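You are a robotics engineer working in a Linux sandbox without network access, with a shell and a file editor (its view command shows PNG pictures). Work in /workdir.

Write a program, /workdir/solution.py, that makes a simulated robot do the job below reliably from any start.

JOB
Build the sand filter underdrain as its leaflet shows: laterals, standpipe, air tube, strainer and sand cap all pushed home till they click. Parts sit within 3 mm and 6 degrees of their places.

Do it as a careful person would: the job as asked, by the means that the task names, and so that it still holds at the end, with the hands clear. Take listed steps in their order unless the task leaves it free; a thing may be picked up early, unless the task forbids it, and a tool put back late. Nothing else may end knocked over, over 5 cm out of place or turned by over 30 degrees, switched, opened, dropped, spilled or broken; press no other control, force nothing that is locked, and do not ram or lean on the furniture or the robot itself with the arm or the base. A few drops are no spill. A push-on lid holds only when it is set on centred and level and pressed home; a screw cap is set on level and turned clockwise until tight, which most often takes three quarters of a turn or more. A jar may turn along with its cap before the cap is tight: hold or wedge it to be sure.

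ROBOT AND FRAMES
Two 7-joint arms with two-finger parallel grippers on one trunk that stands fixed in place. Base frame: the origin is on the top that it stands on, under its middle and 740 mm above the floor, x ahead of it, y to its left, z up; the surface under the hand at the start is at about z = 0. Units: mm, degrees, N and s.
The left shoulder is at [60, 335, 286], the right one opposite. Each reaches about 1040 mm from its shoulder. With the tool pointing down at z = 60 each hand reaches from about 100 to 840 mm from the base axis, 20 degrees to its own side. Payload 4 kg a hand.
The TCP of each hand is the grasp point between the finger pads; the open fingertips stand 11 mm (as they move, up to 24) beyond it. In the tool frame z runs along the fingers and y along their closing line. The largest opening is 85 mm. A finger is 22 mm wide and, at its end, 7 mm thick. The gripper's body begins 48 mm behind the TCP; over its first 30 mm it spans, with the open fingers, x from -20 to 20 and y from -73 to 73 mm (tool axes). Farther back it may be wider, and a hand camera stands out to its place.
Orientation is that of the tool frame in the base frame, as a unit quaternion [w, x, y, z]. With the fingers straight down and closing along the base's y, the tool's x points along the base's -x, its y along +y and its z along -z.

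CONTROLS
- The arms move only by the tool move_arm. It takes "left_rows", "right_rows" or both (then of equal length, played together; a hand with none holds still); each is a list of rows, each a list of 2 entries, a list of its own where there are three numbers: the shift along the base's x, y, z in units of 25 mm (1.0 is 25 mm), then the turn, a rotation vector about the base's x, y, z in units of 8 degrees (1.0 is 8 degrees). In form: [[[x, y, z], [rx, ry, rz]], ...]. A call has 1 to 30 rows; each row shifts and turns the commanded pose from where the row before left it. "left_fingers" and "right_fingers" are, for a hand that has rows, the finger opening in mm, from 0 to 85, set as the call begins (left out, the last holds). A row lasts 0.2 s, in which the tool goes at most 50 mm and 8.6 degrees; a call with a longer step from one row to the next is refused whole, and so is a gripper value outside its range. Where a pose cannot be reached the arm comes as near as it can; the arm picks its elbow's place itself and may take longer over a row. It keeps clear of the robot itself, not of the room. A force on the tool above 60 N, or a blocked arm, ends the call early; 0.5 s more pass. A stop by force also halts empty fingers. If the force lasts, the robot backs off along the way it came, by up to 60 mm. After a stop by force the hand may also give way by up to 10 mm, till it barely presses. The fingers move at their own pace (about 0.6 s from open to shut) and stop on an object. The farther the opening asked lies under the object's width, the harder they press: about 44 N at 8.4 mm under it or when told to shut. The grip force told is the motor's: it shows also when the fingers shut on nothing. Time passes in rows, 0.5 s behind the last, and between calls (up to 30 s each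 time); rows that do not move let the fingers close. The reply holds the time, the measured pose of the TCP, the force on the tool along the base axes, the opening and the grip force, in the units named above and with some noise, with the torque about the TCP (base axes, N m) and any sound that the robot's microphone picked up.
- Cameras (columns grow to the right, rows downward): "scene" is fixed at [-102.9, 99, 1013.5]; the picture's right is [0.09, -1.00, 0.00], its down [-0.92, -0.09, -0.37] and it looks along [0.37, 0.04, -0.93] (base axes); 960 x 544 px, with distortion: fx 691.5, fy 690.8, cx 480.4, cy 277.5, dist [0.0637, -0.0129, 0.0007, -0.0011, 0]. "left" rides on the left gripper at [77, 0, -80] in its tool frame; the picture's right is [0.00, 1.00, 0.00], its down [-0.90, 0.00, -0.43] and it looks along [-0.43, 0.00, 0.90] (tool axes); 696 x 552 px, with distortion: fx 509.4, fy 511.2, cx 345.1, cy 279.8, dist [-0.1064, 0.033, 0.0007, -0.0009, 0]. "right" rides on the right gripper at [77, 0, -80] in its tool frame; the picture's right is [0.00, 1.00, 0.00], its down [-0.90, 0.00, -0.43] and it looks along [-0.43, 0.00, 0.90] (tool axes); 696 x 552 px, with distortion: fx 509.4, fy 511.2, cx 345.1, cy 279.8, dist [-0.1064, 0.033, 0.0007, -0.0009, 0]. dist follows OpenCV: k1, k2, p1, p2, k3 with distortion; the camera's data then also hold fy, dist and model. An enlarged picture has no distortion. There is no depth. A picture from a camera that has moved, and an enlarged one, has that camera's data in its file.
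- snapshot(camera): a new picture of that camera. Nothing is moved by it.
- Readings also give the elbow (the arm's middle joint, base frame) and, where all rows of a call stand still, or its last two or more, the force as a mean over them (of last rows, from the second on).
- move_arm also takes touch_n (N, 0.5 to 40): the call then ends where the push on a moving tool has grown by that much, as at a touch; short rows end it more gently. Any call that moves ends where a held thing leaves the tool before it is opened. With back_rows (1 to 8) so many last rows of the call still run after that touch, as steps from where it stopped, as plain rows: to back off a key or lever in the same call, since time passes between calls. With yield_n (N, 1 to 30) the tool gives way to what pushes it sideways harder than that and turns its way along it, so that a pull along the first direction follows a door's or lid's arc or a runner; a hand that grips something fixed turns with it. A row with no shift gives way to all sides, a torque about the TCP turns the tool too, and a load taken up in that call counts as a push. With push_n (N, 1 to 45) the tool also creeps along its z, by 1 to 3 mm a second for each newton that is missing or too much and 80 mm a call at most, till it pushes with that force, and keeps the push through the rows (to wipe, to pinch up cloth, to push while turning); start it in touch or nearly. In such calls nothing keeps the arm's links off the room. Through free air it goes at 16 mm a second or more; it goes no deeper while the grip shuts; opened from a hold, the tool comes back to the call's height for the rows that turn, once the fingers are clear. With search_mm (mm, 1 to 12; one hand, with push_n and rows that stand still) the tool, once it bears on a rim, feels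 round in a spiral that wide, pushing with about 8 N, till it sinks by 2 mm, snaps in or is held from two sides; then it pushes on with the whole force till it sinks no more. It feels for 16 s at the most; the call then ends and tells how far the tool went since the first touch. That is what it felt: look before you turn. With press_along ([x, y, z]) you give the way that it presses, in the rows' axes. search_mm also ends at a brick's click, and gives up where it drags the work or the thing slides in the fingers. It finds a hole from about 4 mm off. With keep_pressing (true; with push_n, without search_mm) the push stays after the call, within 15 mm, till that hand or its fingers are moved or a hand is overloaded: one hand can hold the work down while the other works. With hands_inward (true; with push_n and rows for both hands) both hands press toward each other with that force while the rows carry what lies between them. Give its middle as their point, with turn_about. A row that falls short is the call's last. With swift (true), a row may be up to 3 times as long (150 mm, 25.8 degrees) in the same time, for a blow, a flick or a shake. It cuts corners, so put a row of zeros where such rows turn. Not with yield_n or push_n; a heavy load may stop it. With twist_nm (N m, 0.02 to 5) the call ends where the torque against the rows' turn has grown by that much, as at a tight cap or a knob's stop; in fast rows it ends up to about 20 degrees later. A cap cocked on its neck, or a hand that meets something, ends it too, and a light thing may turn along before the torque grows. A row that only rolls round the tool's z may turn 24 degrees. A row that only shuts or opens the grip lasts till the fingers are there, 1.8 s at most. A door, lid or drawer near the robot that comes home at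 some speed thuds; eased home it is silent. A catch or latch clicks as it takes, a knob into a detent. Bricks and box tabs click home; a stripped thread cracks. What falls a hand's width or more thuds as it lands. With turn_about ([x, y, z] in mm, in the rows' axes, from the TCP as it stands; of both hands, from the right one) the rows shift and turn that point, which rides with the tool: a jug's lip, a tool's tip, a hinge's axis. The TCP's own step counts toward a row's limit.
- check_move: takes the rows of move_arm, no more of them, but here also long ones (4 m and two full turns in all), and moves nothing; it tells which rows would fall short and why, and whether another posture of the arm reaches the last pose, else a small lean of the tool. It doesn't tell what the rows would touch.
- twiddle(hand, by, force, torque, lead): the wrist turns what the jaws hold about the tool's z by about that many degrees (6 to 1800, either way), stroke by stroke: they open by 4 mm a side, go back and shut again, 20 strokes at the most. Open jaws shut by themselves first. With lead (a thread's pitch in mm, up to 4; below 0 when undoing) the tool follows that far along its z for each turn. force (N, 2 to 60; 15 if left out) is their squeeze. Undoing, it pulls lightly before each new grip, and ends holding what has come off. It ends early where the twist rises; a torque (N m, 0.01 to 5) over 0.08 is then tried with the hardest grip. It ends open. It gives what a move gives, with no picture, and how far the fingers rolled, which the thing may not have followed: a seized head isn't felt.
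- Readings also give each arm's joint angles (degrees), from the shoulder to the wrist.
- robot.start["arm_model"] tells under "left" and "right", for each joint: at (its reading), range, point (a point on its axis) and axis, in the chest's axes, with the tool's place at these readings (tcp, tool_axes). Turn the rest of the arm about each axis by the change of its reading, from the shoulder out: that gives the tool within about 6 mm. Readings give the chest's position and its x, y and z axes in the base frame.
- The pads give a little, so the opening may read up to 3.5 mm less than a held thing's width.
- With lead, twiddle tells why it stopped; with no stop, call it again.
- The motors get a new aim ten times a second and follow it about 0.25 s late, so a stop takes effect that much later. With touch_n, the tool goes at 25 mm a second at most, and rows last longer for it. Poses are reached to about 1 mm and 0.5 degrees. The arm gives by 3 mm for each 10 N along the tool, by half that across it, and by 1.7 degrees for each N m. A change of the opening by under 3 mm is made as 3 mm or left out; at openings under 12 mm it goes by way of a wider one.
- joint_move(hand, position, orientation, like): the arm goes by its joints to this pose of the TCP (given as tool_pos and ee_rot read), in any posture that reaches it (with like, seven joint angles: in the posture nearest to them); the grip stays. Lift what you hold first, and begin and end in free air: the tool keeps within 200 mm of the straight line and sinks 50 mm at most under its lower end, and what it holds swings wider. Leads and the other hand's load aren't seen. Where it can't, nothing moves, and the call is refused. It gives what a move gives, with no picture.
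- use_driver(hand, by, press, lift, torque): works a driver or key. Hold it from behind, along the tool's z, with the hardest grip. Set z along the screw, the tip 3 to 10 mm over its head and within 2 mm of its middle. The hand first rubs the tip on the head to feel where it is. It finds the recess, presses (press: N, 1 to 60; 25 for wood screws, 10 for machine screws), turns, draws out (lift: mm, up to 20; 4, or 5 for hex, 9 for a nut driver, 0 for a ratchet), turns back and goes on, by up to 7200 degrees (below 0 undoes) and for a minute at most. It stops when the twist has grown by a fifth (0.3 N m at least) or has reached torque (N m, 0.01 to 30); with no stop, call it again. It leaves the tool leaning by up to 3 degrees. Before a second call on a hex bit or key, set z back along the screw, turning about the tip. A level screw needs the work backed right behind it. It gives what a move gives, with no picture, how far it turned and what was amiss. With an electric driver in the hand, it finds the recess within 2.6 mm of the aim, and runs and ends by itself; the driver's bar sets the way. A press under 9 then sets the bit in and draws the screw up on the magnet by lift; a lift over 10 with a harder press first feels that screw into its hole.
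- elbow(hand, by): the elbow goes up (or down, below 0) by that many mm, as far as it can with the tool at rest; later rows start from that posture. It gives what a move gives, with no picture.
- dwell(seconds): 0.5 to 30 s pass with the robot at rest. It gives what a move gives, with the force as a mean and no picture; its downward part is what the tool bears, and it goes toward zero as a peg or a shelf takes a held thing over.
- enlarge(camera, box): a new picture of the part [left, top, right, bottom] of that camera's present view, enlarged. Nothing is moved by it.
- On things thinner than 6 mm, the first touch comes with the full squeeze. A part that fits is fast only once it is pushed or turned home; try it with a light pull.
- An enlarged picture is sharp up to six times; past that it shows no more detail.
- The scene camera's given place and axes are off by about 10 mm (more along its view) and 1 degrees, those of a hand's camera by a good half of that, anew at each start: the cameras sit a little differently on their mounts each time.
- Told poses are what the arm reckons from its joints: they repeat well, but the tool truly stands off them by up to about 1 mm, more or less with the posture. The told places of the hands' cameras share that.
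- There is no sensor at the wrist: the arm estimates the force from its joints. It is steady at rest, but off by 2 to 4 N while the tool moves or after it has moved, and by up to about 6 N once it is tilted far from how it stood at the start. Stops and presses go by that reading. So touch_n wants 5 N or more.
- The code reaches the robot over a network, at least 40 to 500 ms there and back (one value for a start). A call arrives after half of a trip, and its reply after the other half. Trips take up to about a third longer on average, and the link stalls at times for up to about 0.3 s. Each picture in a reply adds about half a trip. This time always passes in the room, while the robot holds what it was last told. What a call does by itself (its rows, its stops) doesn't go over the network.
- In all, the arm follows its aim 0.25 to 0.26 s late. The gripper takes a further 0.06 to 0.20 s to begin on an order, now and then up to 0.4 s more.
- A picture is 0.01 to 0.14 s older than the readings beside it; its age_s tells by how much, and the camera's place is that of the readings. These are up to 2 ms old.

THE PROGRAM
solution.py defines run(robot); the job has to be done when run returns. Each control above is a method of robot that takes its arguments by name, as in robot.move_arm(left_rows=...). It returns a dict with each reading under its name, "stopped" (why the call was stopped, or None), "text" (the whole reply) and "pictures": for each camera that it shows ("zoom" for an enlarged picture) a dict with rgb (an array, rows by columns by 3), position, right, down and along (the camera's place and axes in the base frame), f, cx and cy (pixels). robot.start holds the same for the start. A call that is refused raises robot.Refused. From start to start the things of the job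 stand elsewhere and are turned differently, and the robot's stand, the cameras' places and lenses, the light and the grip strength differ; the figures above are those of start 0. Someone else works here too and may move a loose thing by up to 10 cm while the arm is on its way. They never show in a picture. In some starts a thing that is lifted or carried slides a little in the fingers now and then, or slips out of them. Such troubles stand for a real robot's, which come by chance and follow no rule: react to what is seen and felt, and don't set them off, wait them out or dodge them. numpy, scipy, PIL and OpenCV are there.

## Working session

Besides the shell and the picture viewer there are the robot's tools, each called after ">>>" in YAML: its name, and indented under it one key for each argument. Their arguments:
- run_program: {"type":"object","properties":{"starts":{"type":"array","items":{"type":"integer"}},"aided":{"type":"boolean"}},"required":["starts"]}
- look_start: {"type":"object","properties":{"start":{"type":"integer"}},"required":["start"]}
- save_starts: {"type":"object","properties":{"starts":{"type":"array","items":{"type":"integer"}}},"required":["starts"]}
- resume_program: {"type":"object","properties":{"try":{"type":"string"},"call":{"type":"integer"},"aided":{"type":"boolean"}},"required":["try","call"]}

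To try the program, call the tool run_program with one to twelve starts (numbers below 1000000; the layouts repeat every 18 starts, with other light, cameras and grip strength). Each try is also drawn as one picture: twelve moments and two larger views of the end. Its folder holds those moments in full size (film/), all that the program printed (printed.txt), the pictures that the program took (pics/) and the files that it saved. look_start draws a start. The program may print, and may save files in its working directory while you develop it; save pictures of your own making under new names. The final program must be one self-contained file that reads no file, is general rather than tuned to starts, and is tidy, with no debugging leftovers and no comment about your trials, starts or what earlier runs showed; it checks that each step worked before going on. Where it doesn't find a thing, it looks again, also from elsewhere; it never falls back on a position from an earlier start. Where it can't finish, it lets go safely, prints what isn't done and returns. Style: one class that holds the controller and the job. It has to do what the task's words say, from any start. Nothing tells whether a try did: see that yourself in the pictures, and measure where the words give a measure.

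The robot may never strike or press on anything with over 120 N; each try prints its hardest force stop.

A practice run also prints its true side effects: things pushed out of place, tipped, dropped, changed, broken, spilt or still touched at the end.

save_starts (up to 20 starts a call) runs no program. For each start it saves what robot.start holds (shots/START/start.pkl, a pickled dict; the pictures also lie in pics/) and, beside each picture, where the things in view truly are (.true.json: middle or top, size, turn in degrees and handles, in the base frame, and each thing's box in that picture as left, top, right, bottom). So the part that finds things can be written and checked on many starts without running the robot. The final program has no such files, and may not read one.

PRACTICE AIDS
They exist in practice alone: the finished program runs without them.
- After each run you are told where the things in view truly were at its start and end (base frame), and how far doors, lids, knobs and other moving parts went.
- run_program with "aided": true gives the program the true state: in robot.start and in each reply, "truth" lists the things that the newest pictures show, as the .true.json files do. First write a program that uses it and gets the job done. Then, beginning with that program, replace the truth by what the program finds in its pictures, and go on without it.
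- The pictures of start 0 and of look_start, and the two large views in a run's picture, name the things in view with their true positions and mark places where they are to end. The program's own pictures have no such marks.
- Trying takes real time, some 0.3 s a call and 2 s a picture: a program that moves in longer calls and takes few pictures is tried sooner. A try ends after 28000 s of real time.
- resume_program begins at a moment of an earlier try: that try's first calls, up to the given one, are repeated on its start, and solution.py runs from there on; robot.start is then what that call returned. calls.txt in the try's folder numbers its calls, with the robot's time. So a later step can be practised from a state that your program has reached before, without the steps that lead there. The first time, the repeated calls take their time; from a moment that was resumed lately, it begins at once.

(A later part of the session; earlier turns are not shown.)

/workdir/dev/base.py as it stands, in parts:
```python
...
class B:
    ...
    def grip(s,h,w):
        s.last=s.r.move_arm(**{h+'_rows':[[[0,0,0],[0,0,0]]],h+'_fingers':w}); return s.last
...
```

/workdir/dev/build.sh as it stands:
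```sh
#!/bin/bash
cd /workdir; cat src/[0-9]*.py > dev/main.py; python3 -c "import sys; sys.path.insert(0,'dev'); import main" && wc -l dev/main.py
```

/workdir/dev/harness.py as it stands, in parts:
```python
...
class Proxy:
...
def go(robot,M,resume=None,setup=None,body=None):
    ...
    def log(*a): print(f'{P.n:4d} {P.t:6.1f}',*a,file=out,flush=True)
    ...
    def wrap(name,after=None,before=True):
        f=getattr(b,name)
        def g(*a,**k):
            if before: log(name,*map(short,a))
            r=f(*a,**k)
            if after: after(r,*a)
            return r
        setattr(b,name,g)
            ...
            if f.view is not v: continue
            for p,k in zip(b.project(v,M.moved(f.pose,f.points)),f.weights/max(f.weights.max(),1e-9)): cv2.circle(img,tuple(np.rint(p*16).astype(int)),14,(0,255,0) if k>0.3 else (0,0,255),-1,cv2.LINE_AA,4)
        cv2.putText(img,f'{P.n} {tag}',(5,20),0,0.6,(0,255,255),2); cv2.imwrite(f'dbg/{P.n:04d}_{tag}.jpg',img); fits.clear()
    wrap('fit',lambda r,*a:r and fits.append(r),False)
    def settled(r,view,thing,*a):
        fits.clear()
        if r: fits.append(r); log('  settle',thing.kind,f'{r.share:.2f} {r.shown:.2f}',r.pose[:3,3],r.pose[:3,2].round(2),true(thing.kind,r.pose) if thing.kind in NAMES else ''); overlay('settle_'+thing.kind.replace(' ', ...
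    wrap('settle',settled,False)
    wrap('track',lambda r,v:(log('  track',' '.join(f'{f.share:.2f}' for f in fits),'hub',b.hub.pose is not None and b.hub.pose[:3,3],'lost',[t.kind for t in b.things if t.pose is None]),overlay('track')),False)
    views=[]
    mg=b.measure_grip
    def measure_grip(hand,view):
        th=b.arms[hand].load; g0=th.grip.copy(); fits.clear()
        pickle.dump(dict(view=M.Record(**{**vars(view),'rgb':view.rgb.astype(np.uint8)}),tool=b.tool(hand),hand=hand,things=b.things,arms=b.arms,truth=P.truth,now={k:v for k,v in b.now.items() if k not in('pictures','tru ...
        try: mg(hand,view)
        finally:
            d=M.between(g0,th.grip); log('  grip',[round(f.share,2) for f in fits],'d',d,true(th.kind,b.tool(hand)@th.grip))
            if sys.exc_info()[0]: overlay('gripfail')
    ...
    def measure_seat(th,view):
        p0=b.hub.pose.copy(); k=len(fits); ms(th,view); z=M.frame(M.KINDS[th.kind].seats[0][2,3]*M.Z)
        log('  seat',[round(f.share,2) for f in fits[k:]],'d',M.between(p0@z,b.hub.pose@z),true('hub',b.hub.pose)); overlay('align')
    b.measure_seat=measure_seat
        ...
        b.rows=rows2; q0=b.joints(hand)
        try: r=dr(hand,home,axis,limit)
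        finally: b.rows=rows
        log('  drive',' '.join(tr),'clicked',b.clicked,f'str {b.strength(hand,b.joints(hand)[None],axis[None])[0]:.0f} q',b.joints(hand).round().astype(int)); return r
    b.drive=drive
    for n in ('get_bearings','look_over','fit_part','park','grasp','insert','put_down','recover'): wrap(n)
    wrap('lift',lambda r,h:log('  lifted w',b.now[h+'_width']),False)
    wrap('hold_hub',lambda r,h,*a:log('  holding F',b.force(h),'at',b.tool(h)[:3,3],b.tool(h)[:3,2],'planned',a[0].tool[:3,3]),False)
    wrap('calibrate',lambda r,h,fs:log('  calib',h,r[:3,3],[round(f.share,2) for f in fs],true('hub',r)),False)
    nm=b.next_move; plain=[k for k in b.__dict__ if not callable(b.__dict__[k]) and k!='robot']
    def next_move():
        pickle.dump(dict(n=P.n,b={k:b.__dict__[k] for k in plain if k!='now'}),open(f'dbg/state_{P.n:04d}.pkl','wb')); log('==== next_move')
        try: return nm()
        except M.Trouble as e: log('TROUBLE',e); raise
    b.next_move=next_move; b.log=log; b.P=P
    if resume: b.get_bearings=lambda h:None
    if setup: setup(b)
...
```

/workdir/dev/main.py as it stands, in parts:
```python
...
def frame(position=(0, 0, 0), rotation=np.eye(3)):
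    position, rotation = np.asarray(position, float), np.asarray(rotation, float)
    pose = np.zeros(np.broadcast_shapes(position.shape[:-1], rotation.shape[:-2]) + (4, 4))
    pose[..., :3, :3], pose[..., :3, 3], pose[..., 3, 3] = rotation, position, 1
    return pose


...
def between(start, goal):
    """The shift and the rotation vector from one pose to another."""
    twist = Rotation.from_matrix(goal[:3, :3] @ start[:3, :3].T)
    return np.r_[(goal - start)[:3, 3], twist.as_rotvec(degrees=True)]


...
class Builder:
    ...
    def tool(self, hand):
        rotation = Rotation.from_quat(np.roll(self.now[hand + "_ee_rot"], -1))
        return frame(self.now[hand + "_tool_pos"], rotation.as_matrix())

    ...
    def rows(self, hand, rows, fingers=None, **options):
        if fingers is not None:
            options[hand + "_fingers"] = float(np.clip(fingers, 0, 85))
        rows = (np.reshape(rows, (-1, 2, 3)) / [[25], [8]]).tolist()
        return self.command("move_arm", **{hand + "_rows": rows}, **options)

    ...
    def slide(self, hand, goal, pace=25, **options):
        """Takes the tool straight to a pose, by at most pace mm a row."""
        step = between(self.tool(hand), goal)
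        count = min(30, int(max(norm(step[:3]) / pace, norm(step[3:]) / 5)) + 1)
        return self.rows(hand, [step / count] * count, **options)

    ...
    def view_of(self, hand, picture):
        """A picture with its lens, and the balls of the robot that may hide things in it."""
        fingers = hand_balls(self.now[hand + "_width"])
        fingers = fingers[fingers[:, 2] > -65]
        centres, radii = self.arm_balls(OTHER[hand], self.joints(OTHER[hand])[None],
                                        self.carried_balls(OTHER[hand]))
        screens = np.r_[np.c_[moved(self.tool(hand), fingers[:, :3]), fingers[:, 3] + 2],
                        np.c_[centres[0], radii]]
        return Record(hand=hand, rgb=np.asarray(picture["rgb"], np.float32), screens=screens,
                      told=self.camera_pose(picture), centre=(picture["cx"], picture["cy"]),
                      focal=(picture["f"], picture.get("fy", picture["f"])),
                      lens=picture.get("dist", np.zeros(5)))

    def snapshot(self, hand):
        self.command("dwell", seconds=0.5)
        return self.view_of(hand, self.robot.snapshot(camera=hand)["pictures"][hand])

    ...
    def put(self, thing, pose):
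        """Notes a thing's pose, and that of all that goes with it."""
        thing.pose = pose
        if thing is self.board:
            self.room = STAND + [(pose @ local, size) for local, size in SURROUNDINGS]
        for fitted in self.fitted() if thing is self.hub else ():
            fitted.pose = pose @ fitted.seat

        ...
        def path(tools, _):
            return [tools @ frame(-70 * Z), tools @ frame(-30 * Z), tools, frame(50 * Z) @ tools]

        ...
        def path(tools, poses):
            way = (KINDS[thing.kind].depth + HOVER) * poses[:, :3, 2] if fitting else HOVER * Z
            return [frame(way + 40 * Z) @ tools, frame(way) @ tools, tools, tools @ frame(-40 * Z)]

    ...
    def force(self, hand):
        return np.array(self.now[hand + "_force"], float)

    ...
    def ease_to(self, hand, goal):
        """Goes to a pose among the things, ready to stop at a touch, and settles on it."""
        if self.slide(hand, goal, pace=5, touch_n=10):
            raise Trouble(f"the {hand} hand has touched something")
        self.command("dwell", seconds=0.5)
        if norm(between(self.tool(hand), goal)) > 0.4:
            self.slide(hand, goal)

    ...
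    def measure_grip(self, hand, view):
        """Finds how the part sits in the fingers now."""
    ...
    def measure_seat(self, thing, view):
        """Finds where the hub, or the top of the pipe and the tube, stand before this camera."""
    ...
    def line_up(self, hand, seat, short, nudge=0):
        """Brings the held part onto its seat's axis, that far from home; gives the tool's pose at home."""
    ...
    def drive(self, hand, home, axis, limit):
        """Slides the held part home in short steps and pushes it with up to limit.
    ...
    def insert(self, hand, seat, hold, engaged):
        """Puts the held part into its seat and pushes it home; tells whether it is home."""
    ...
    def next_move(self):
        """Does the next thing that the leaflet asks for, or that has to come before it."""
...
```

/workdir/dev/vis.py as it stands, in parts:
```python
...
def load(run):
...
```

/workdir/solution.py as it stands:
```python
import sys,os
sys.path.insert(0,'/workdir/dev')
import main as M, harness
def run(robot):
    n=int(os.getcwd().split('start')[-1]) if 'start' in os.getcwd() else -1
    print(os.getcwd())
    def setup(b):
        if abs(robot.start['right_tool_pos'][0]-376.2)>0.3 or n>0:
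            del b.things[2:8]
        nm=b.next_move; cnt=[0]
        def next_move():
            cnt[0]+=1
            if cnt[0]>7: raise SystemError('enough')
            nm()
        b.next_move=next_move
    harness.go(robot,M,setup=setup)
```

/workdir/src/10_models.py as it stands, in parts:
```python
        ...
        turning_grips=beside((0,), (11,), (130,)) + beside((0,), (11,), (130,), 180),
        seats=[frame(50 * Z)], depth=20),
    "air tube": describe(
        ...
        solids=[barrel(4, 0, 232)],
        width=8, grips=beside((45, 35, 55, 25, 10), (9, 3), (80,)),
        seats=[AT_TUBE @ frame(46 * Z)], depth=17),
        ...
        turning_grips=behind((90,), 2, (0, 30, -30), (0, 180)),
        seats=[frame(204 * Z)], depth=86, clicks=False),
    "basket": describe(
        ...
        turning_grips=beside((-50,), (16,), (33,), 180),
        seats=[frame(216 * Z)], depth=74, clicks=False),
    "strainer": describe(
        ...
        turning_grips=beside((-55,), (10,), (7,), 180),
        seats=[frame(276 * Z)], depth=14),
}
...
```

View /workdir/start0/pics/000_scene.png

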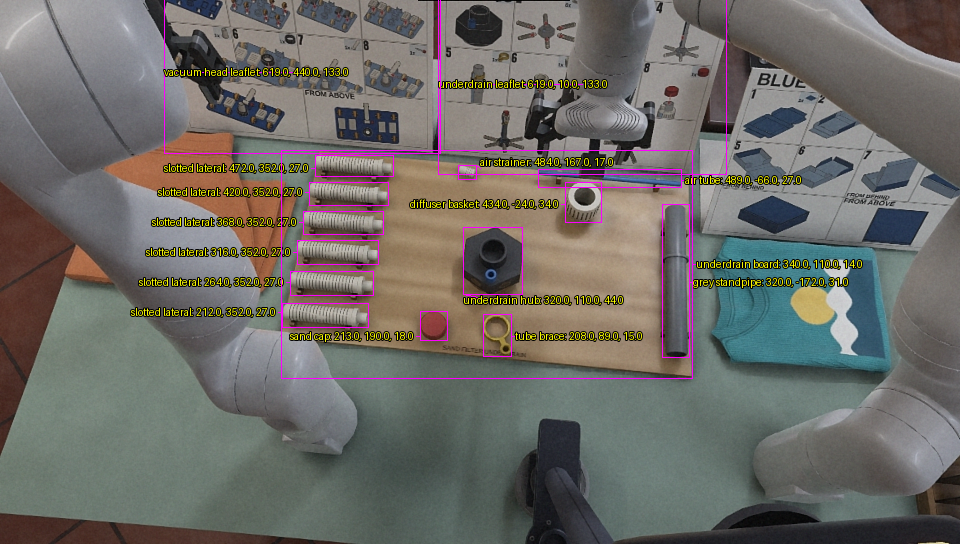

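```bash
cd /workdir; ls runs | tail -30; ls runs/017_start3 runs/017_start3/dbg | head -120; cat runs/017_start3/log.txt | sed 's/np.float64//g; s/np.float32//g' | cut -c1-420
```

```text
002_start1
003_start0
004_start0
005_start0
006_start0
007_start0
008_start0
009_start0
010_start0
011_start0
012_start0
013_start0
014_start4
014_start6
015_start10
015_start14
015_start36
015_start37
015_start38
015_start39
015_start41
015_start43
015_start47
015_start49
015_start52
015_start53
016_start3
017_start0
017_start3
runs/017_start3:
calls.txt
dbg
film
film.png
log.txt
pics
printed.txt
solution.py

runs/017_start3/dbg:
0009_settle_board.jpg
0009_settle_hub.jpg
0050_track.jpg
0051_settle_standpipe.jpg
0052_settle_airtube.jpg
0053_settle_brace.jpg
0054_settle_basket.jpg
0055_settle_strainer.jpg
0056_settle_cap.jpg
0062_settle_standpipe.jpg
0073.pkl
0073_align.jpg
0078.pkl
0078_align.jpg
0104_track.jpg
0111_settle_airtube.jpg
0124.pkl
0124_align.jpg
0129.pkl
0129_align.jpg
0141.pkl
0141_align.jpg
0146.pkl
0146_align.jpg
0158.pkl
0158_align.jpg
0162.pkl
0162_align.jpg
0174.pkl
0174_align.jpg
0179.pkl
0179_align.jpg
0191.pkl
0191_align.jpg
0196.pkl
0196_align.jpg
0223_track.jpg
0235_settle_brace.jpg
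0250_track.jpg
0251_settle_brace.jpg
0259_settle_brace.jpg
0271.pkl
0271_align.jpg
0276.pkl
0276_align.jpg
0341_track.jpg
0352_settle_basket.jpg
0363.pkl
0363_align.jpg
0368.pkl
0368_align.jpg
0425_track.jpg
0437_settle_strainer.jpg
0450.pkl
0464_track.jpg
0472_settle_strainer.jpg
0485.pkl
0485_align.jpg
0490.pkl
0490_align.jpg
0503.pkl
0503_align.jpg
0508.pkl
0508_align.jpg
state_0046.pkl
state_0098.pkl
state_0218.pkl
state_0244.pkl
state_0335.pkl
state_0419.pkl
state_0458.pkl
   0    0.0 get_bearings left
   9   25.8   settle board 0.70 0.91 [326.9  65.6   8.1] [0. 0. 1.] 
   9   25.8   settle hub 0.81 1.00 [309.3  65.9   8.8] [0. 0. 1.] err [-10.7   6.   -0.2] tilt 0.1/0
  23   52.0   calib left [320.2  61.3   8.8] [(0.84), (0.83), (0.81), (0.81)] err [ 0.1  1.3 -0.2] tilt 0.1/0
  23   52.0   calib left [320.2  61.3   8.8] [(0.84), (0.83), (0.81), (0.81)] err [ 0.1  1.3 -0.2] tilt 0.1/0
  23   52.0 get_bearings right
  46   94.8   calib right [319.6  59.5   8.8] [(0.84), (0.83), (0.8), (0.82)] err [-0.6 -0.5 -0.2] tilt 0.2/0
  46   94.8   calib right [319.6  59.6   8.8] [(0.83), (0.83), (0.8), (0.82)] err [-0.6 -0.5 -0.2] tilt 0.2/0
  46   94.8 ==== next_move
  46   94.8 look_over right
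  50  102.4   track 0.84 0.83 0.81 0.81 0.84 0.83 0.81 0.81 0.84 0.83 0.80 0.82 0.83 0.83 0.80 0.82 0.60 0.83 hub [319.4  59.4   9. ] lost ['standpipe', 'air tube', 'brace', 'basket', 'strainer', 'cap']
  51  102.4   settle standpipe 0.73 0.97 [ 199.3 -223.6   31.3] [ 1.  0. -0.] err [-0.7 -1.5  0.1] tilt 90.1/90
  52  102.4   settle air tube 0.95 1.00 [ 488.1 -233.4   27.2] [ 0.  1. -0.] err [-0.8 -1.4 -0. ] tilt 90.1/90
  53  102.4   settle brace 0.88 1.00 [417.2 -41.4   8.8] [0. 0. 1.] err [-0.1 -0.4 -0.2] tilt 0.1/0
  54  102.4   settle basket 0.69 0.92 [ 255.8 -152.6    3.8] [0. 0. 1.] err [-1.2 -4.8 -5.2] tilt 1.8/0
  55  102.4   settle strainer 0.85 1.00 [192.6 101.7  17. ] [-0.8 -0.6  0. ] err [-1.5 -1.5  0. ] tilt 89.8/90
  56  102.4   settle cap 0.92 1.00 [230.9 -65.5   8.9] [0. 0. 1.] err [-1.1 -1.5 -0.1] tilt 0.1/0
  56  102.4 fit_part standpipe
  56  102.4 grasp standpipe right cost 94 lean 45 q[  41   61   53   93  -35   97 -154]
  62  117.2   settle standpipe 0.88 0.75 [ 200.  -221.9   31.4] [ 1. -0. -0.] err [ 0.  0. -0.] tilt 90.2/90
  68  127.3   lifted w 31.6
  71  135.4 insert right [ 0.  0. 50.] None False
  73  136.7   grip [(0.84)] d [-0.4  0.5  1.5  0.1 -0.4 -0.1] err [-1.3 -0.7 -0.2] tilt 0.9/1
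  73  136.7   seat [(0.74)] d [-0.3  0.3 -1.  -0.1 -0.2  0.3] err [-0.8 -0.3 -1. ] tilt 0.2/0
  78  143.0   grip [(0.88)] d [ 0.4 -0.2 -0.2  0.1  0.5 -0.1] err [-1.4 -0.  -1.1] tilt 0.7/0
  78  143.0   seat [(0.7)] d [ 0.1 -0.3  0.1 -0.1 -0.1 -0.4] err [-0.7 -0.6 -0.9] tilt 0.3/0
  95  162.8   HEARD snap
  96  164.3   drive 21.3/2(0.7,2) 19.3/2(1.0,1) 15.8/1(0.2,1) 12.8/2(0.3,1) 10.0/2(0.3,1) 7.0/2(0.5,2) 3.8/2(0.6,1) 0.6/1(0.7,1) -2.2/1(0.8,1) -2.6/6(0.9,2) -2.7/12(1.0,3) -2.8/18(0.8,2) -2.9/24(0.9,3) -4.0/26(0.8,5) -3.9/2(0.9,2) clicked True str 57 q [ 28  40   0  98 -46  67 -44]
  98  168.1 ==== next_move
  98  168.1 look_over right
 104  178.2   track 0.93 0.82 0.97 0.82 0.85 0.87 0.95 hub [319.6  59.8   9. ] lost []
 104  178.2 fit_part air tube
 104  178.2 grasp air tube right cost 70 lean 45 q[  47   61    0   64   29   91 -146]
 111  188.3   settle air tube 0.92 0.67 [ 488.1 -232.5   26.4] [0. 1. 0.] err [-0.8 -0.5 -0.4] tilt 89.9/90
 117  198.3   lifted w 7.6
 122  213.8 insert right [-36.   0.  46.] None False
 124  215.1   grip [(0.98)] d [ 1.1  0.4  0.4 -0.3  0.4  0.3] err [-1.  -0.1 -0.5] tilt 0.5/179
 124  215.1   seat [(0.78)] d [ 0.1  0.4 -0.6  0.1 -0.  -0.4] err [-0.2  0.2 -0.6] tilt 0.1/0
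 129  221.4   grip [(0.93)] d [-0.2 -0.2  0.9 -0.  -0.4  0. ] err [-1.1 -0.5 -1.3] tilt 0.4/179
 129  221.4   seat [(0.78)] d [-0.6  0.1  0.1  0.  -0.   0.1] err [-0.9  0.3 -0.5] tilt 0.1/0
 138  232.5   drive 21.2/1(0.2,1) 18.7/0(0.1,2) 15.8/1(0.1,3) 14.7/5(0.3,2) 14.7/11(0.6,3) 14.7/2(0.4,2) clicked False str 54 q [88 42  0 93 41 75 41]
 141  235.1   grip [(0.93)] d [-0.   0.3  0.5 -0.1 -0.4  0.1] err [-1.2 -0.5 -2.4] tilt 0.5/179
 141  235.1   seat [(0.8)] d [ 0.1  0.   0.   0.1 -0.  -0.1] err [-0.8  0.3 -0.5] tilt 0.2/0
 146  240.0   grip [(0.93)] d [-0.1 -0.3  0.5  0.  -0.4 -0. ] err [-1.3 -0.2 -2.6] tilt 0.4/178
 146  240.0   seat [(0.8)] d [-0.1 -0.1  0.   0.  -0.   0. ] err [-0.9  0.3 -0.4] tilt 0.2/0
 155  251.1   drive 21.9/2(0.5,1) 19.2/1(0.6,1) 16.2/1(0.2,1) 14.3/4(0.3,1) 14.2/12(0.7,2) 14.8/2(0.9,0) clicked False str 55 q [87 42 -1 92 41 75 42]
 158  253.6   grip [(0.91)] d [ 0.   0.2  0.6 -0.  -0.3  0. ] err [-2.3  0.  -3.4] tilt 0.4/178
 158  253.6   seat [(0.8)] d [ 0.2 -0.   0.2  0.  -0.  -0.1] err [-0.7  0.3 -0.2] tilt 0.2/0
 162  257.6   grip [(0.93)] d [-0.2 -0.3  0.3 -0.  -0.4  0. ] err [-2.6 -0.2 -3.3] tilt 0.6/178
 162  257.6   seat [(0.8)] d [-0.1 -0.1 -0.2 -0.   0.   0.1] err [-0.8  0.2 -0.4] tilt 0.2/0
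 171  268.5   drive 19.3/1(0.1,1) 16.9/1(0.2,1) 13.8/2(0.4,1) 13.3/8(0.5,1) 13.3/15(0.2,1) 13.4/2(0.9,1) clicked False str 56 q [86 41 -2 93 40 74 42]
 174  271.1   grip [(0.96)] d [ 0.  -0.3 -1.   0.1  0.3 -0.1] err [-2.2  0.1 -2.1] tilt 0.7/177
 174  271.1   seat [(0.81)] d [ 0.1 -0.1  0.   0.  -0.  -0.1] err [-0.7  0.1 -0.3] tilt 0.2/0
 179  276.1   grip [(0.92)] d [ 0.2  0.4  0.6 -0.1 -0.2  0.1] err [-2.6  0.9 -2.6] tilt 0.6/178
 179  276.1   seat [(0.79)] d [ 0.1  0.4 -0.1 -0.  -0.   0.1] err [-0.6  0.4 -0.4] tilt 0.2/0
 188  287.4   drive 21.2/-0(0.4,1) 18.6/1(0.3,1) 15.8/1(0.2,0) 13.3/2(0.3,1) 13.3/8(0.5,1) 13.2/14(0.6,1) 13.3/1(0.7,0) clicked False str 56 q [87 42 -1 92 40 74 42]
 191  290.1   grip [(0.93)] d [-0.6  0.4  0.5 -0.1 -0.6  0.1] err [-3.6  1.1 -2.5] tilt 0.6/177
 191  290.1   seat [(0.81)] d [ 0.  -0.1  0.1  0.   0.  -0. ] err [-0.6  0.3 -0.3] tilt 0.2/0
 196  295.1   grip [(0.92)] d [-0.3 -0.4  0.3  0.  -0.4 -0. ] err [-3.4  0.3 -3.1] tilt 0.3/176
 196  295.1   seat [(0.81)] d [-0.3 -0.1  0.1 -0.   0.  -0. ] err [-0.8  0.2 -0.2] tilt 0.2/0
 215  317.2   HEARD snap
 216  318.8   drive 22.0/0(0.6,0) 18.9/0(0.8,0) 16.4/-0(0.6,1) 13.3/1(0.6,1) 10.5/1(0.8,1) 6.6/0(0.7,2) 4.1/1(0.5,2) 1.1/0(0.6,1) 0.2/4(0.4,1) -0.5/10(0.6,2) -0.9/14(0.7,2) -1.0/21(0.7,2) -1.2/27(1.0,3) -1.5/31(1.0,4) -2.4/36(0.8,2) -4.2/39(2.8,10) -3.8/2(3.4,2) clicked True str 57 q [86 42  0 94 40 71 42]
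 218  321.9 ==== next_move
 218  321.9 look_over right
 223  332.3   track 0.93 0.79 0.81 0.85 0.87 0.94 hub [320.1  60.7   9. ] lost []
 223  332.3 fit_part brace
 223  332.3 grasp brace left cost 122 lean 50 q[ 19  37   0 123 -87  37 -32]
 235  352.9   settle brace 0.80 1.00 [417.9 -39.8   9. ] [0. 0. 1.] err [-0.4  1.2  0. ] tilt 0.2/0
 241  362.6   STOP move_arm stopped in row 5 (left hand): the held thing left the tool; the commanded pose is now the measured one
 241  362.6 TROUBLE the brace is not in the fingers
 241  362.6 recover
 244  367.2 ==== next_move
 244  367.2 look_over left
 250  376.9   track 0.91 0.81 0.87 0.88 0.96 hub [320.1  62.3   9. ] lost ['brace']
 251  376.9   settle brace 0.88 1.00 [416.7 -36.1   8.7] [ 0. -0.  1.] err [-0.3  1.8 -0.3] tilt 0.2/0
 251  376.9 fit_part brace
 251  376.9 grasp brace left cost 124 lean 50 q[ 19  37   0 124 -89  36 -31]
 259  390.0   settle brace 0.80 1.00 [417.3 -37.5   9. ] [0. 0. 1.] err [0.3 0.5 0. ] tilt 0.2/0
 265  400.2   lifted w 39.2
 269  408.2 insert left [  0.   0. 204.] None False
 271  409.4   grip [(0.82)] d [-0.2 -1.1 -0.6 -0.1 -0.  -0.6] err [0.3 0.6 0.7] tilt 0.6/0
 271  409.4   seat [(0.72)] d [ 0.6 -0.3 -3.4  0.   0.1 -0.5] err [-0.5  1.  -3.4] tilt 0.1/0
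 276  416.0   grip [(0.84)] d [ 0.1  0.2  0.4 -0.1  0.1 -0.2] err [1.  0.9 0.2] tilt 0.4/0
 276  416.0   seat [(0.72)] d [ 0.3  0.1 -0.3  0.1  0.1  0.1] err [-0.4  1.2 -3.7] tilt 0.1/0
 333  483.3   drive 92.7/-0(0.1,1) 91.6/-0(0.3,1) 90.2/-0(0.2,1) 89.0/-0(0.3,1) 87.4/0(0.3,1) 85.8/0(0.5,0) 84.5/0(0.4,1) 83.0/-0(0.3,0) 81.5/-0(0.3,0) 80.0/-0(0.3,0) 78.9/0(0.6,1) 77.4/0(0.4,1) 76.2/0(0.5,1) 75.0/-0(0.4,0) 72.9/-0(0.5,1) 71.9/-0(0.4,1) 70.7/-0(0.5,1) 68.7/0(0.3,1) 67.7/1(0.6,1) 66.6/1(0.5,1) 65.1/1(0.5,0) 63.8/1(0.5,0) 61.6/1(0.3,1) 60.6/1(0.7,1) 59.7/1(0.6,1) 57.3/0(0.5,1) 56.5/-0(0.6,1) 55.6/-0(0.
 335  486.2 ==== next_move
 335  486.2 look_over left
 341  494.9   track 0.90 0.70 0.87 0.89 0.95 hub [320.   62.1   9. ] lost []
 341  494.9 fit_part basket
 341  494.9 grasp basket right cost 55 lean 50 q[ 22  44   0  99 -14  76 -16]
 352  512.7   settle basket 0.87 1.00 [ 257.  -147.4    9.6] [0. 0. 1.] err [ 0.  -0.4  0.6] tilt 0.0/0
 358  524.0   lifted w 50.4
 361  529.9 insert right [  0.   0. 216.] None False
 363  531.1   grip [(0.86)] d [ 0.7  0.5  0.5  0.2  1.  -0.1] err [-0.5  0.  -0.4] tilt 1.3/0
 363  531.1   seat [(0.69)] d [ 1.3 -3.3 -2.8 -0.   0.  -0.8] err [ 0.2 -2.3 -2.8] tilt 0.0/0
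 368  537.6   grip [(0.84)] d [ 0.4  0.1 -1.7 -0.1  0.2  0.1] err [-0.  -1.7  0.4] tilt 0.3/1
 368  537.6   seat [(0.63)] d [ 0.8 -1.   0.4  0.  -0.  -0.8] err [ 1.1 -3.2 -2.4] tilt 0.0/0
 417  594.7   drive 79.9/1(0.2,1) 79.0/1(0.2,1) 77.7/1(0.0,1) 76.3/1(0.2,1) 75.0/1(0.4,1) 72.5/1(0.3,1) 71.6/0(0.3,1) 70.4/1(0.1,1) 69.1/1(0.3,2) 68.0/1(0.4,1) 66.0/1(0.3,1) 64.7/1(0.5,1) 63.1/0(0.4,1) 62.2/1(0.5,1) 60.7/1(0.3,1) 59.6/0(0.5,1) 58.0/0(0.5,1) 56.7/0(0.7,2) 55.0/1(0.7,2) 53.3/1(0.5,1) 47.8/2(0.6,1) 41.3/1(0.6,1) 36.0/0(0.2,1) 29.5/1(0.5,0) 23.0/2(0.9,1) 22.2/1(0.8,0) 21.2/1(0.8,0) 19.4/0(0.5,1) 17.9/1(0
 419  597.8 ==== next_move
 419  597.8 look_over right
 425  606.8   track 0.94 0.75 0.88 0.94 hub [320.2  59.7   9. ] lost []
 425  606.8 fit_part strainer
 425  606.8 park strainer
 425  606.8 grasp strainer left cost 22 lean -50 q[-12  49 -27 122 -23  49 149]
 437  630.7   settle strainer 0.91 1.00 [194.9 102.3  17.9] [-0.8 -0.6  0. ] err [-0.3  1.2  0.9] tilt 89.9/90
 443  640.4   lifted w 15.9
 443  640.4 put_down left .. ..
 450  653.0   grip [(0.72)] d [ 0.2 -0.3 -0.2 -0.1 -2.2  0.1] err [-0.2  0.7 -0.3] tilt 92.1/91
 458  665.1 ==== next_move
 458  665.1 look_over left
 464  679.4   track 0.72 0.92 0.77 0.77 0.95 hub [320.3  62.    9. ] lost []
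 464  679.4 fit_part strainer
 464  679.4 grasp strainer left cost 96 lean 45 q[  73   73    0   37   32  103 -136]
 472  691.7   settle strainer 0.91 1.00 [405.4 -78.3  18.1] [-0.5 -0.9  0. ] err [0.  1.4 1.1] tilt 90.0/90
 478  701.5   lifted w 15.6
 483  715.8 insert left [-36.   0. 266.] None False
 485  717.2   grip [(0.96)] d [-1.4  1.  -0.   0.  -0.4 -0. ] err [0.  0.7 0.2] tilt 0.8/0
 485  717.2   seat [(0.73)] d [ 0.5 -0.9 -3.6 -0.   0.1 -0.2] err [-0.5  1.1 -3.6] tilt 0.1/0
 490  723.6   grip [(0.94)] d [ 0.   0.1  0.2 -0.  -0.3  0. ] err [0.1 0.2 0.9] tilt 0.2/1
 490  723.6   seat [(0.75)] d [ 0.3  0.2  0.  -0.   0.  -0.2] err [-0.3  1.2 -3.6] tilt 0.1/0
 500  735.8   drive 16.9/0(0.4,1) 13.8/1(0.4,1) 11.2/0(0.3,2) 8.5/1(0.1,1) 6.0/3(0.3,1) 5.9/10(0.6,1) 5.9/1(0.7,0) clicked False str 57 q [80 23 -3 95 34 93 44]
 503  738.4   grip [(0.92)] d [ 0.   0.2  0.1 -0.   0.1  0. ] err [-0.8  0.3  0.6] tilt 0.3/1
 503  738.4   seat [(0.69)] d [-0.   0.1  0.7 -0.   0.  -0.2] err [-0.3  1.2 -2.8] tilt 0.1/0
 508  743.2   grip [(0.92)] d [-0.4  0.2 -0.2  0.1 -0.  -0.1] err [-0.8  0.6  0.2] tilt 0.4/1
 508  743.2   seat [(0.71)] d [ 0.6  1.1  1.6 -0.   0.   0.1] err [ 0.1  2.1 -1.3] tilt 0.2/0
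 526  764.9   drive 17.4/1(0.4,0) 14.5/0(0.7,1) 12.8/4(0.9,0) 8.3/1(0.6,1) 5.3/2(0.8,1) 4.1/6(1.1,1) 4.0/13(1.3,3) 3.8/21(1.1,3) 4.0/27(0.8,3) 2.1/31(0.8,5) 1.0/34(0.9,5) -0.7/39(0.9,5) -6.5/30(1.1,4) -11.2/28(0.8,3) -11.5/2(1.8,1) clicked False str 58 q [80 23 -2 97 34 90 43]
 528  768.1 Traceback (most recent call last):
  File "/workdir/dev/harness.py", line 103, in go
    try: (body or B.build)(b)
         ~~~~~~~~~~~~~~~~~^^^
  File "/workdir/dev/main.py", line 1418, in build
    self.next_move()
    ~~~~~~~~~~~~~~^^
  File "solution.py", line 13, in next_move
    if cnt[0]>7: raise SystemError('enough')
                 ^^^^^^^^^^^^^^^^^^^^^^^^^^^
SystemError: enough

 528  768.1 END cpu 23 undone ['strainer', 'cap']
```

```bash
cd /workdir; grep -l search_mm runs/*/solution.py; for r in $(grep -l search_mm runs/*/solution.py); do d=$(dirname $r); echo == $d; grep -n search_mm $r | cut -c1-220; grep -i -E "felt|spiral|search|sank|first touch" $d/printed.txt | cut -c1-400 | head -5; done; sed 's/np.float64//g; s/np.float32//g' runs/017_start0/log.txt | cut -c1-200 | tail -40; cat runs/017_start0/printed.txt | tail -20; python3 - <<'E'
import pickle,sys
sys.path.insert(0,'/workdir/dev')
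import main
d=pickle.load(open('/workdir/runs/017_start3/dbg/0129.pkl','rb'))
for t in d['truth']:
    if 'tube' in t['name'] or 'hub' in t['name']: print(t)
E
```

```text
runs/011_start0/solution.py
== runs/011_start0
25:    b.still(h,5,push_n=12,press_along=[0,0,-1],search_mm=5); b.show(h,'search'); tr('pipe')
search t 50.1 [330.   97.7 239.1] z [-0.21  0.67 -0.71] F [1.0, 0.5, -3.5] T [0.13, 0.2, 0.28] w 31.6 42.7 q [  15  105 -150  108   94  107  175]  {'right hand out of reach, approached as far as the arm can': 'row 3, 4, 5 (row 3: joint 7 at its end (1 is at the shoulder); short by 0.0 mm and 0.0 degrees)'}
                ~~^^
  File "/workdir/dev/main.py", line 1393, in next_move
    return self.park(thing)
           ~~~~~~~~~^^^^^^^
  File "/workdir/dev/harness.py", line 43, in g
    r=f(*a,**k)
  File "/workdir/dev/main.py", line 1366, in park
    self.put_down(way.hand, goals, penalties)
    ~~~~~~~~~~~~~^^^^^^^^^^^^^^^^^^^^^^^^^^^^
  File "/workdir/dev/harness.py", line 43, in g
    r=f(*a,**k)
  File "/workdir/dev/main.py", line 1375, in put_down
    self.travel(hand, way.posture)
    ~~~~~~~~~~~^^^^^^^^^^^^^^^^^^^
  File "/workdir/dev/main.py", line 581, in travel
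    self.stride(hand, posture)
    ~~~~~~~~~~~^^^^^^^^^^^^^^^
  File "/workdir/dev/main.py", line 570, in stride
    raise Trouble(f"the {hand} arm was stopped on its way: {stopped}")
RuntimeError: the left arm was stopped on its way: stopped (left hand): the held thing left the tool; the commanded pose is now the measured one

During handling of the above exception, another exception occurred:

Traceback (most recent call last):
  File "/workdir/dev/harness.py", line 103, in go
    try: (body or B.build)(b)
         ~~~~~~~~~~~~~~~~~^^^
  File "/workdir/dev/main.py", line 1421, in build
    self.recover()
    ~~~~~~~~~~~~^^
  File "/workdir/dev/harness.py", line 43, in g
    r=f(*a,**k)
  File "/workdir/dev/main.py", line 1407, in recover
    self.check_load(hand)
    ~~~~~~~~~~~~~~~^^^^^^
  File "/workdir/dev/main.py", line 1187, in check_load
    raise Trouble(f"the {thing.kind} is not in the fingers")
RuntimeError: the basket is not in the fingers

 139  228.2 END cpu 24 undone ['lateral', 'lateral', 'lateral', 'lateral', 'lateral', 'lateral', 'standpipe', 'air tube', 'brace', 'basket', 'strainer', 'cap']
the left arm was stopped on its way: stopped (left hand): the held thing left the tool; the commanded pose is now the measured one
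on, another exception occurred:

Traceback (most recent call last):
  File "/workdir/dev/harness.py", line 103, in go
    try: (body or B.build)(b)
         ~~~~~~~~~~~~~~~~~^^^
  File "/workdir/dev/main.py", line 1421, in build
    self.recover()
    ~~~~~~~~~~~~^^
  File "/workdir/dev/harness.py", line 43, in g
    r=f(*a,**k)
  File "/workdir/dev/main.py", line 1407, in recover
    self.check_load(hand)
    ~~~~~~~~~~~~~~~^^^^^^
  File "/workdir/dev/main.py", line 1187, in check_load
    raise Trouble(f"the {thing.kind} is not in the fingers")
RuntimeError: the basket is not in the fingers

END t 228.2 undone ['lateral', 'lateral', 'lateral', 'lateral', 'lateral', 'lateral', 'standpipe', 'air tube', 'brace', 'basket', 'strainer', 'cap']
{'name': 'tube brace', 'centre': [414.0, -52.0, 15.0], 'size': [41.0, 64.0, 12.0], 'yaw': -17.0, 'tilt': 0, 'foot_top_z': [9.0, 21.0]}
{'name': 'air tube', 'centre': [285.0, 60.0, 196.0], 'size': [8.0, 8.0, 232.0], 'yaw': -14.0, 'tilt': 179, 'foot_top_z': [80.0, 313.0]}
{'name': 'underdrain hub', 'centre': [320.0, 60.0, 44.0], 'size': [88.0, 102.0, 70.0], 'yaw': -90.0, 'tilt': 0, 'foot_top_z': [9.0, 79.0]}
```

View /workdir/runs/017_start3/dbg/0129_align.jpg

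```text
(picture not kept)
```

```bash
cd /workdir; python3 - <<'E'
import re
p='src/10_models.py'; s=open(p).read()
s=s.replace("seats=[frame(50 * Z)], depth=20)","seats=[frame(46 * Z)], depth=24)").replace("frame(204 * Z)","frame(200 * Z)").replace("frame(216 * Z)","frame(212 * Z)").replace("frame(276 * Z)","frame(272 * Z)")
s=s.replace("(9, 3), (80,))","(9, 3), (60, 80))")
open(p,'w').write(s)
p='dev/harness.py'; s=open(p).read()
s=s.replace("[round(f.share,2) for f in fits]","[round(float(f.share),2) for f in fits]").replace("[round(f.share,2) for f in fits[k:]]","[round(float(f.share),2) for f in fits[k:]]").replace("[round(f.share,2) for f in fs]","[round(float(f.share),2) for f in fs]")
s=s.replace("    wrap('track',","    wrap('snapshot',lambda r,*a:fits.clear(),False)\n    wrap('track',")
open(p,'w').write(s)
E
bash dev/build.sh
cat > solution.py <<'E'
import sys,os
sys.path.insert(0,'/workdir/dev')
import main as M, harness, numpy as np
def run(robot):
    def setup(b):
        b.put(b.hub,b.hub.pose)
        def insert(hand,seat,hold,engaged):
            th=b.arms[hand].load; prior=th.grip.copy()
            def look(n=(0,0)):
                th.grip=prior.copy(); v=b.snapshot(hand); b.measure_grip(hand,v); b.measure_seat(th,v)
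                home=b.line_up(hand,seat,22,n[0]); home=M.frame(n[1]*home[:3,1])@home
                if n[1]: b.ease_to(hand,M.frame(22*M.Z)@home)
                return home
            look()
            for n in [(0,0),(1,0),(-1,0),(2,0),(-2,0),(0,1),(0,-2),(4,0),(-4,0)]:
                home=look(n); b.log('NUDGE',n)
                short=b.drive(hand,M.frame(12*M.Z)@home if 0 else home,M.Z,9)
                if short>6:
                    t0=b.now['time_s']
                    b.rows(hand,np.zeros((4,6)),push_n=10,press_along=[0,0,-1],search_mm=5)
                    b.log('SPIRAL',round(b.now['time_s']-t0,1),M.between(home,b.tool(hand)),b.force(hand),b.now['text'][:400].replace('\n',' | ') if n==(2,0) else '',{k:v for k,v in b.now.items() if 'felt' in k or 'search' in k})
                b.slide(hand,M.frame((22-(b.tool(hand)-home)[2,3])*M.Z)@b.tool(hand),pace=5)
            raise SystemError('enough')
        b.insert=insert
    harness.go(robot,M,resume='/workdir/runs/017_start3/dbg/state_0098.pkl',setup=setup,body=lambda b:b.next_move())
E
```

```text
1427 dev/main.py
```

>>> resume_program:
  try: "017_start3"
  call: 98
  aided: true

```text
start 3: the program ran to its end; ended at 427 s after 108 calls; force stops 0; side effects: ud tube is still touched; picture: runs/018_start3/film.png
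truly, at the start (base frame, mm): tube brace middle [414.0, -52.0, 15.0], turned -17.0 degrees; diffuser basket middle [257.0, -147.0, 34.0], turned 69.0 degrees; slotted lateral middle [212.0, 302.0, 27.0], turned 0.0 degrees; slotted lateral middle [264.0, 302.0, 27.0], turned 0.0 degrees; slotted lateral middle [316.0, 302.0, 27.0], turned 0.0 degrees; slotted lateral middle [368.0, 302.0, 27.0], turned 0.0 degrees; slotted lateral middle [420.0, 302.0, 27.0], turned 0.0 degrees; slotted lateral middle [472.0, 302.0, 27.0], turned 0.0 degrees; grey standpipe middle [320.0, -222.0, 31.0], turned -90.0 degrees; air tube middle [489.0, -116.0, 27.0], turned 180.0 degrees; air strainer middle [184.0, 95.0, 17.0], turned -140.0 degrees; sand cap middle [232.0, -64.0, 18.0], turned 40.0 degrees; underdrain hub middle [320.0, 60.0, 44.0], turned -90.0 degrees; vacuum head leaflet middle [619.0, 390.0, 133.0], turned -90.0 degrees; underdrain board middle [340.0, 60.0, 14.0], turned -90.0 degrees; underdrain leaflet middle [619.0, -40.0, 133.0], turned -90.0 degrees
truly, at the end (base frame, mm): tube brace middle [415.0, -52.0, 15.0], turned -17.0 degrees; diffuser basket middle [257.0, -147.0, 34.0], turned 69.0 degrees; slotted lateral middle [265.0, 302.0, 27.0], turned 0.0 degrees; slotted lateral middle [317.0, 302.0, 27.0], turned 0.0 degrees; slotted lateral middle [369.0, 302.0, 27.0], turned 0.0 degrees; slotted lateral middle [421.0, 302.0, 27.0], turned 0.0 degrees; slotted lateral middle [473.0, 302.0, 27.0], turned 0.0 degrees; grey standpipe middle [319.0, 61.0, 199.0], turned 35.0 degrees; air tube middle [283.0, 62.0, 195.0], turned -17.0 degrees; sand cap middle [232.0, -64.0, 18.0], turned 40.0 degrees; underdrain hub middle [320.0, 61.0, 68.0], turned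 -92.0 degrees; underdrain board middle [340.0, 60.0, 14.0], turned -90.0 degrees; underdrain leaflet middle [619.0, -40.0, 133.0], turned -90.0 degrees; orange swim shorts middle [360.0, 573.0, 9.0], its own corners (two of the hem, then the upper outer ends) [[422.0, 391.0, 4.0], [436.0, 411.0, 13.0], [514.0, 525.0, 2.0], [514.0, 514.0, 14.0]], the middle of its top edge [518.0, 704.0, 17.0], 33% lying open
           ~~^^
  File "/workdir/dev/main.py", line 1397, in next_move
    self.fit_part(min(found, key=lambda thing: thing.pose[0, 3] - 999 * (
    ~~~~~~~~~~~~~^^^^^^^^^^^^^^^^^^^^^^^^^^^^^^^^^^^^^^^^^^^^^^^^^^^^^^^^
        norm((thing.pose - self.hub.pose)[:2, 3]) < 45)))
        ^^^^^^^^^^^^^^^^^^^^^^^^^^^^^^^^^^^^^^^^^^^^^^^^^
  File "/workdir/dev/harness.py", line 43, in g
    r=f(*a,**k)
  File "/workdir/dev/main.py", line 1350, in fit_part
    home = self.insert(hand, seat, way.hold, engaged)
  File "solution.py", line 23, in insert
    raise SystemError('enough')
SystemError: enough

END t 426.7 undone ['air tube', 'brace', 'basket', 'strainer', 'cap']
```

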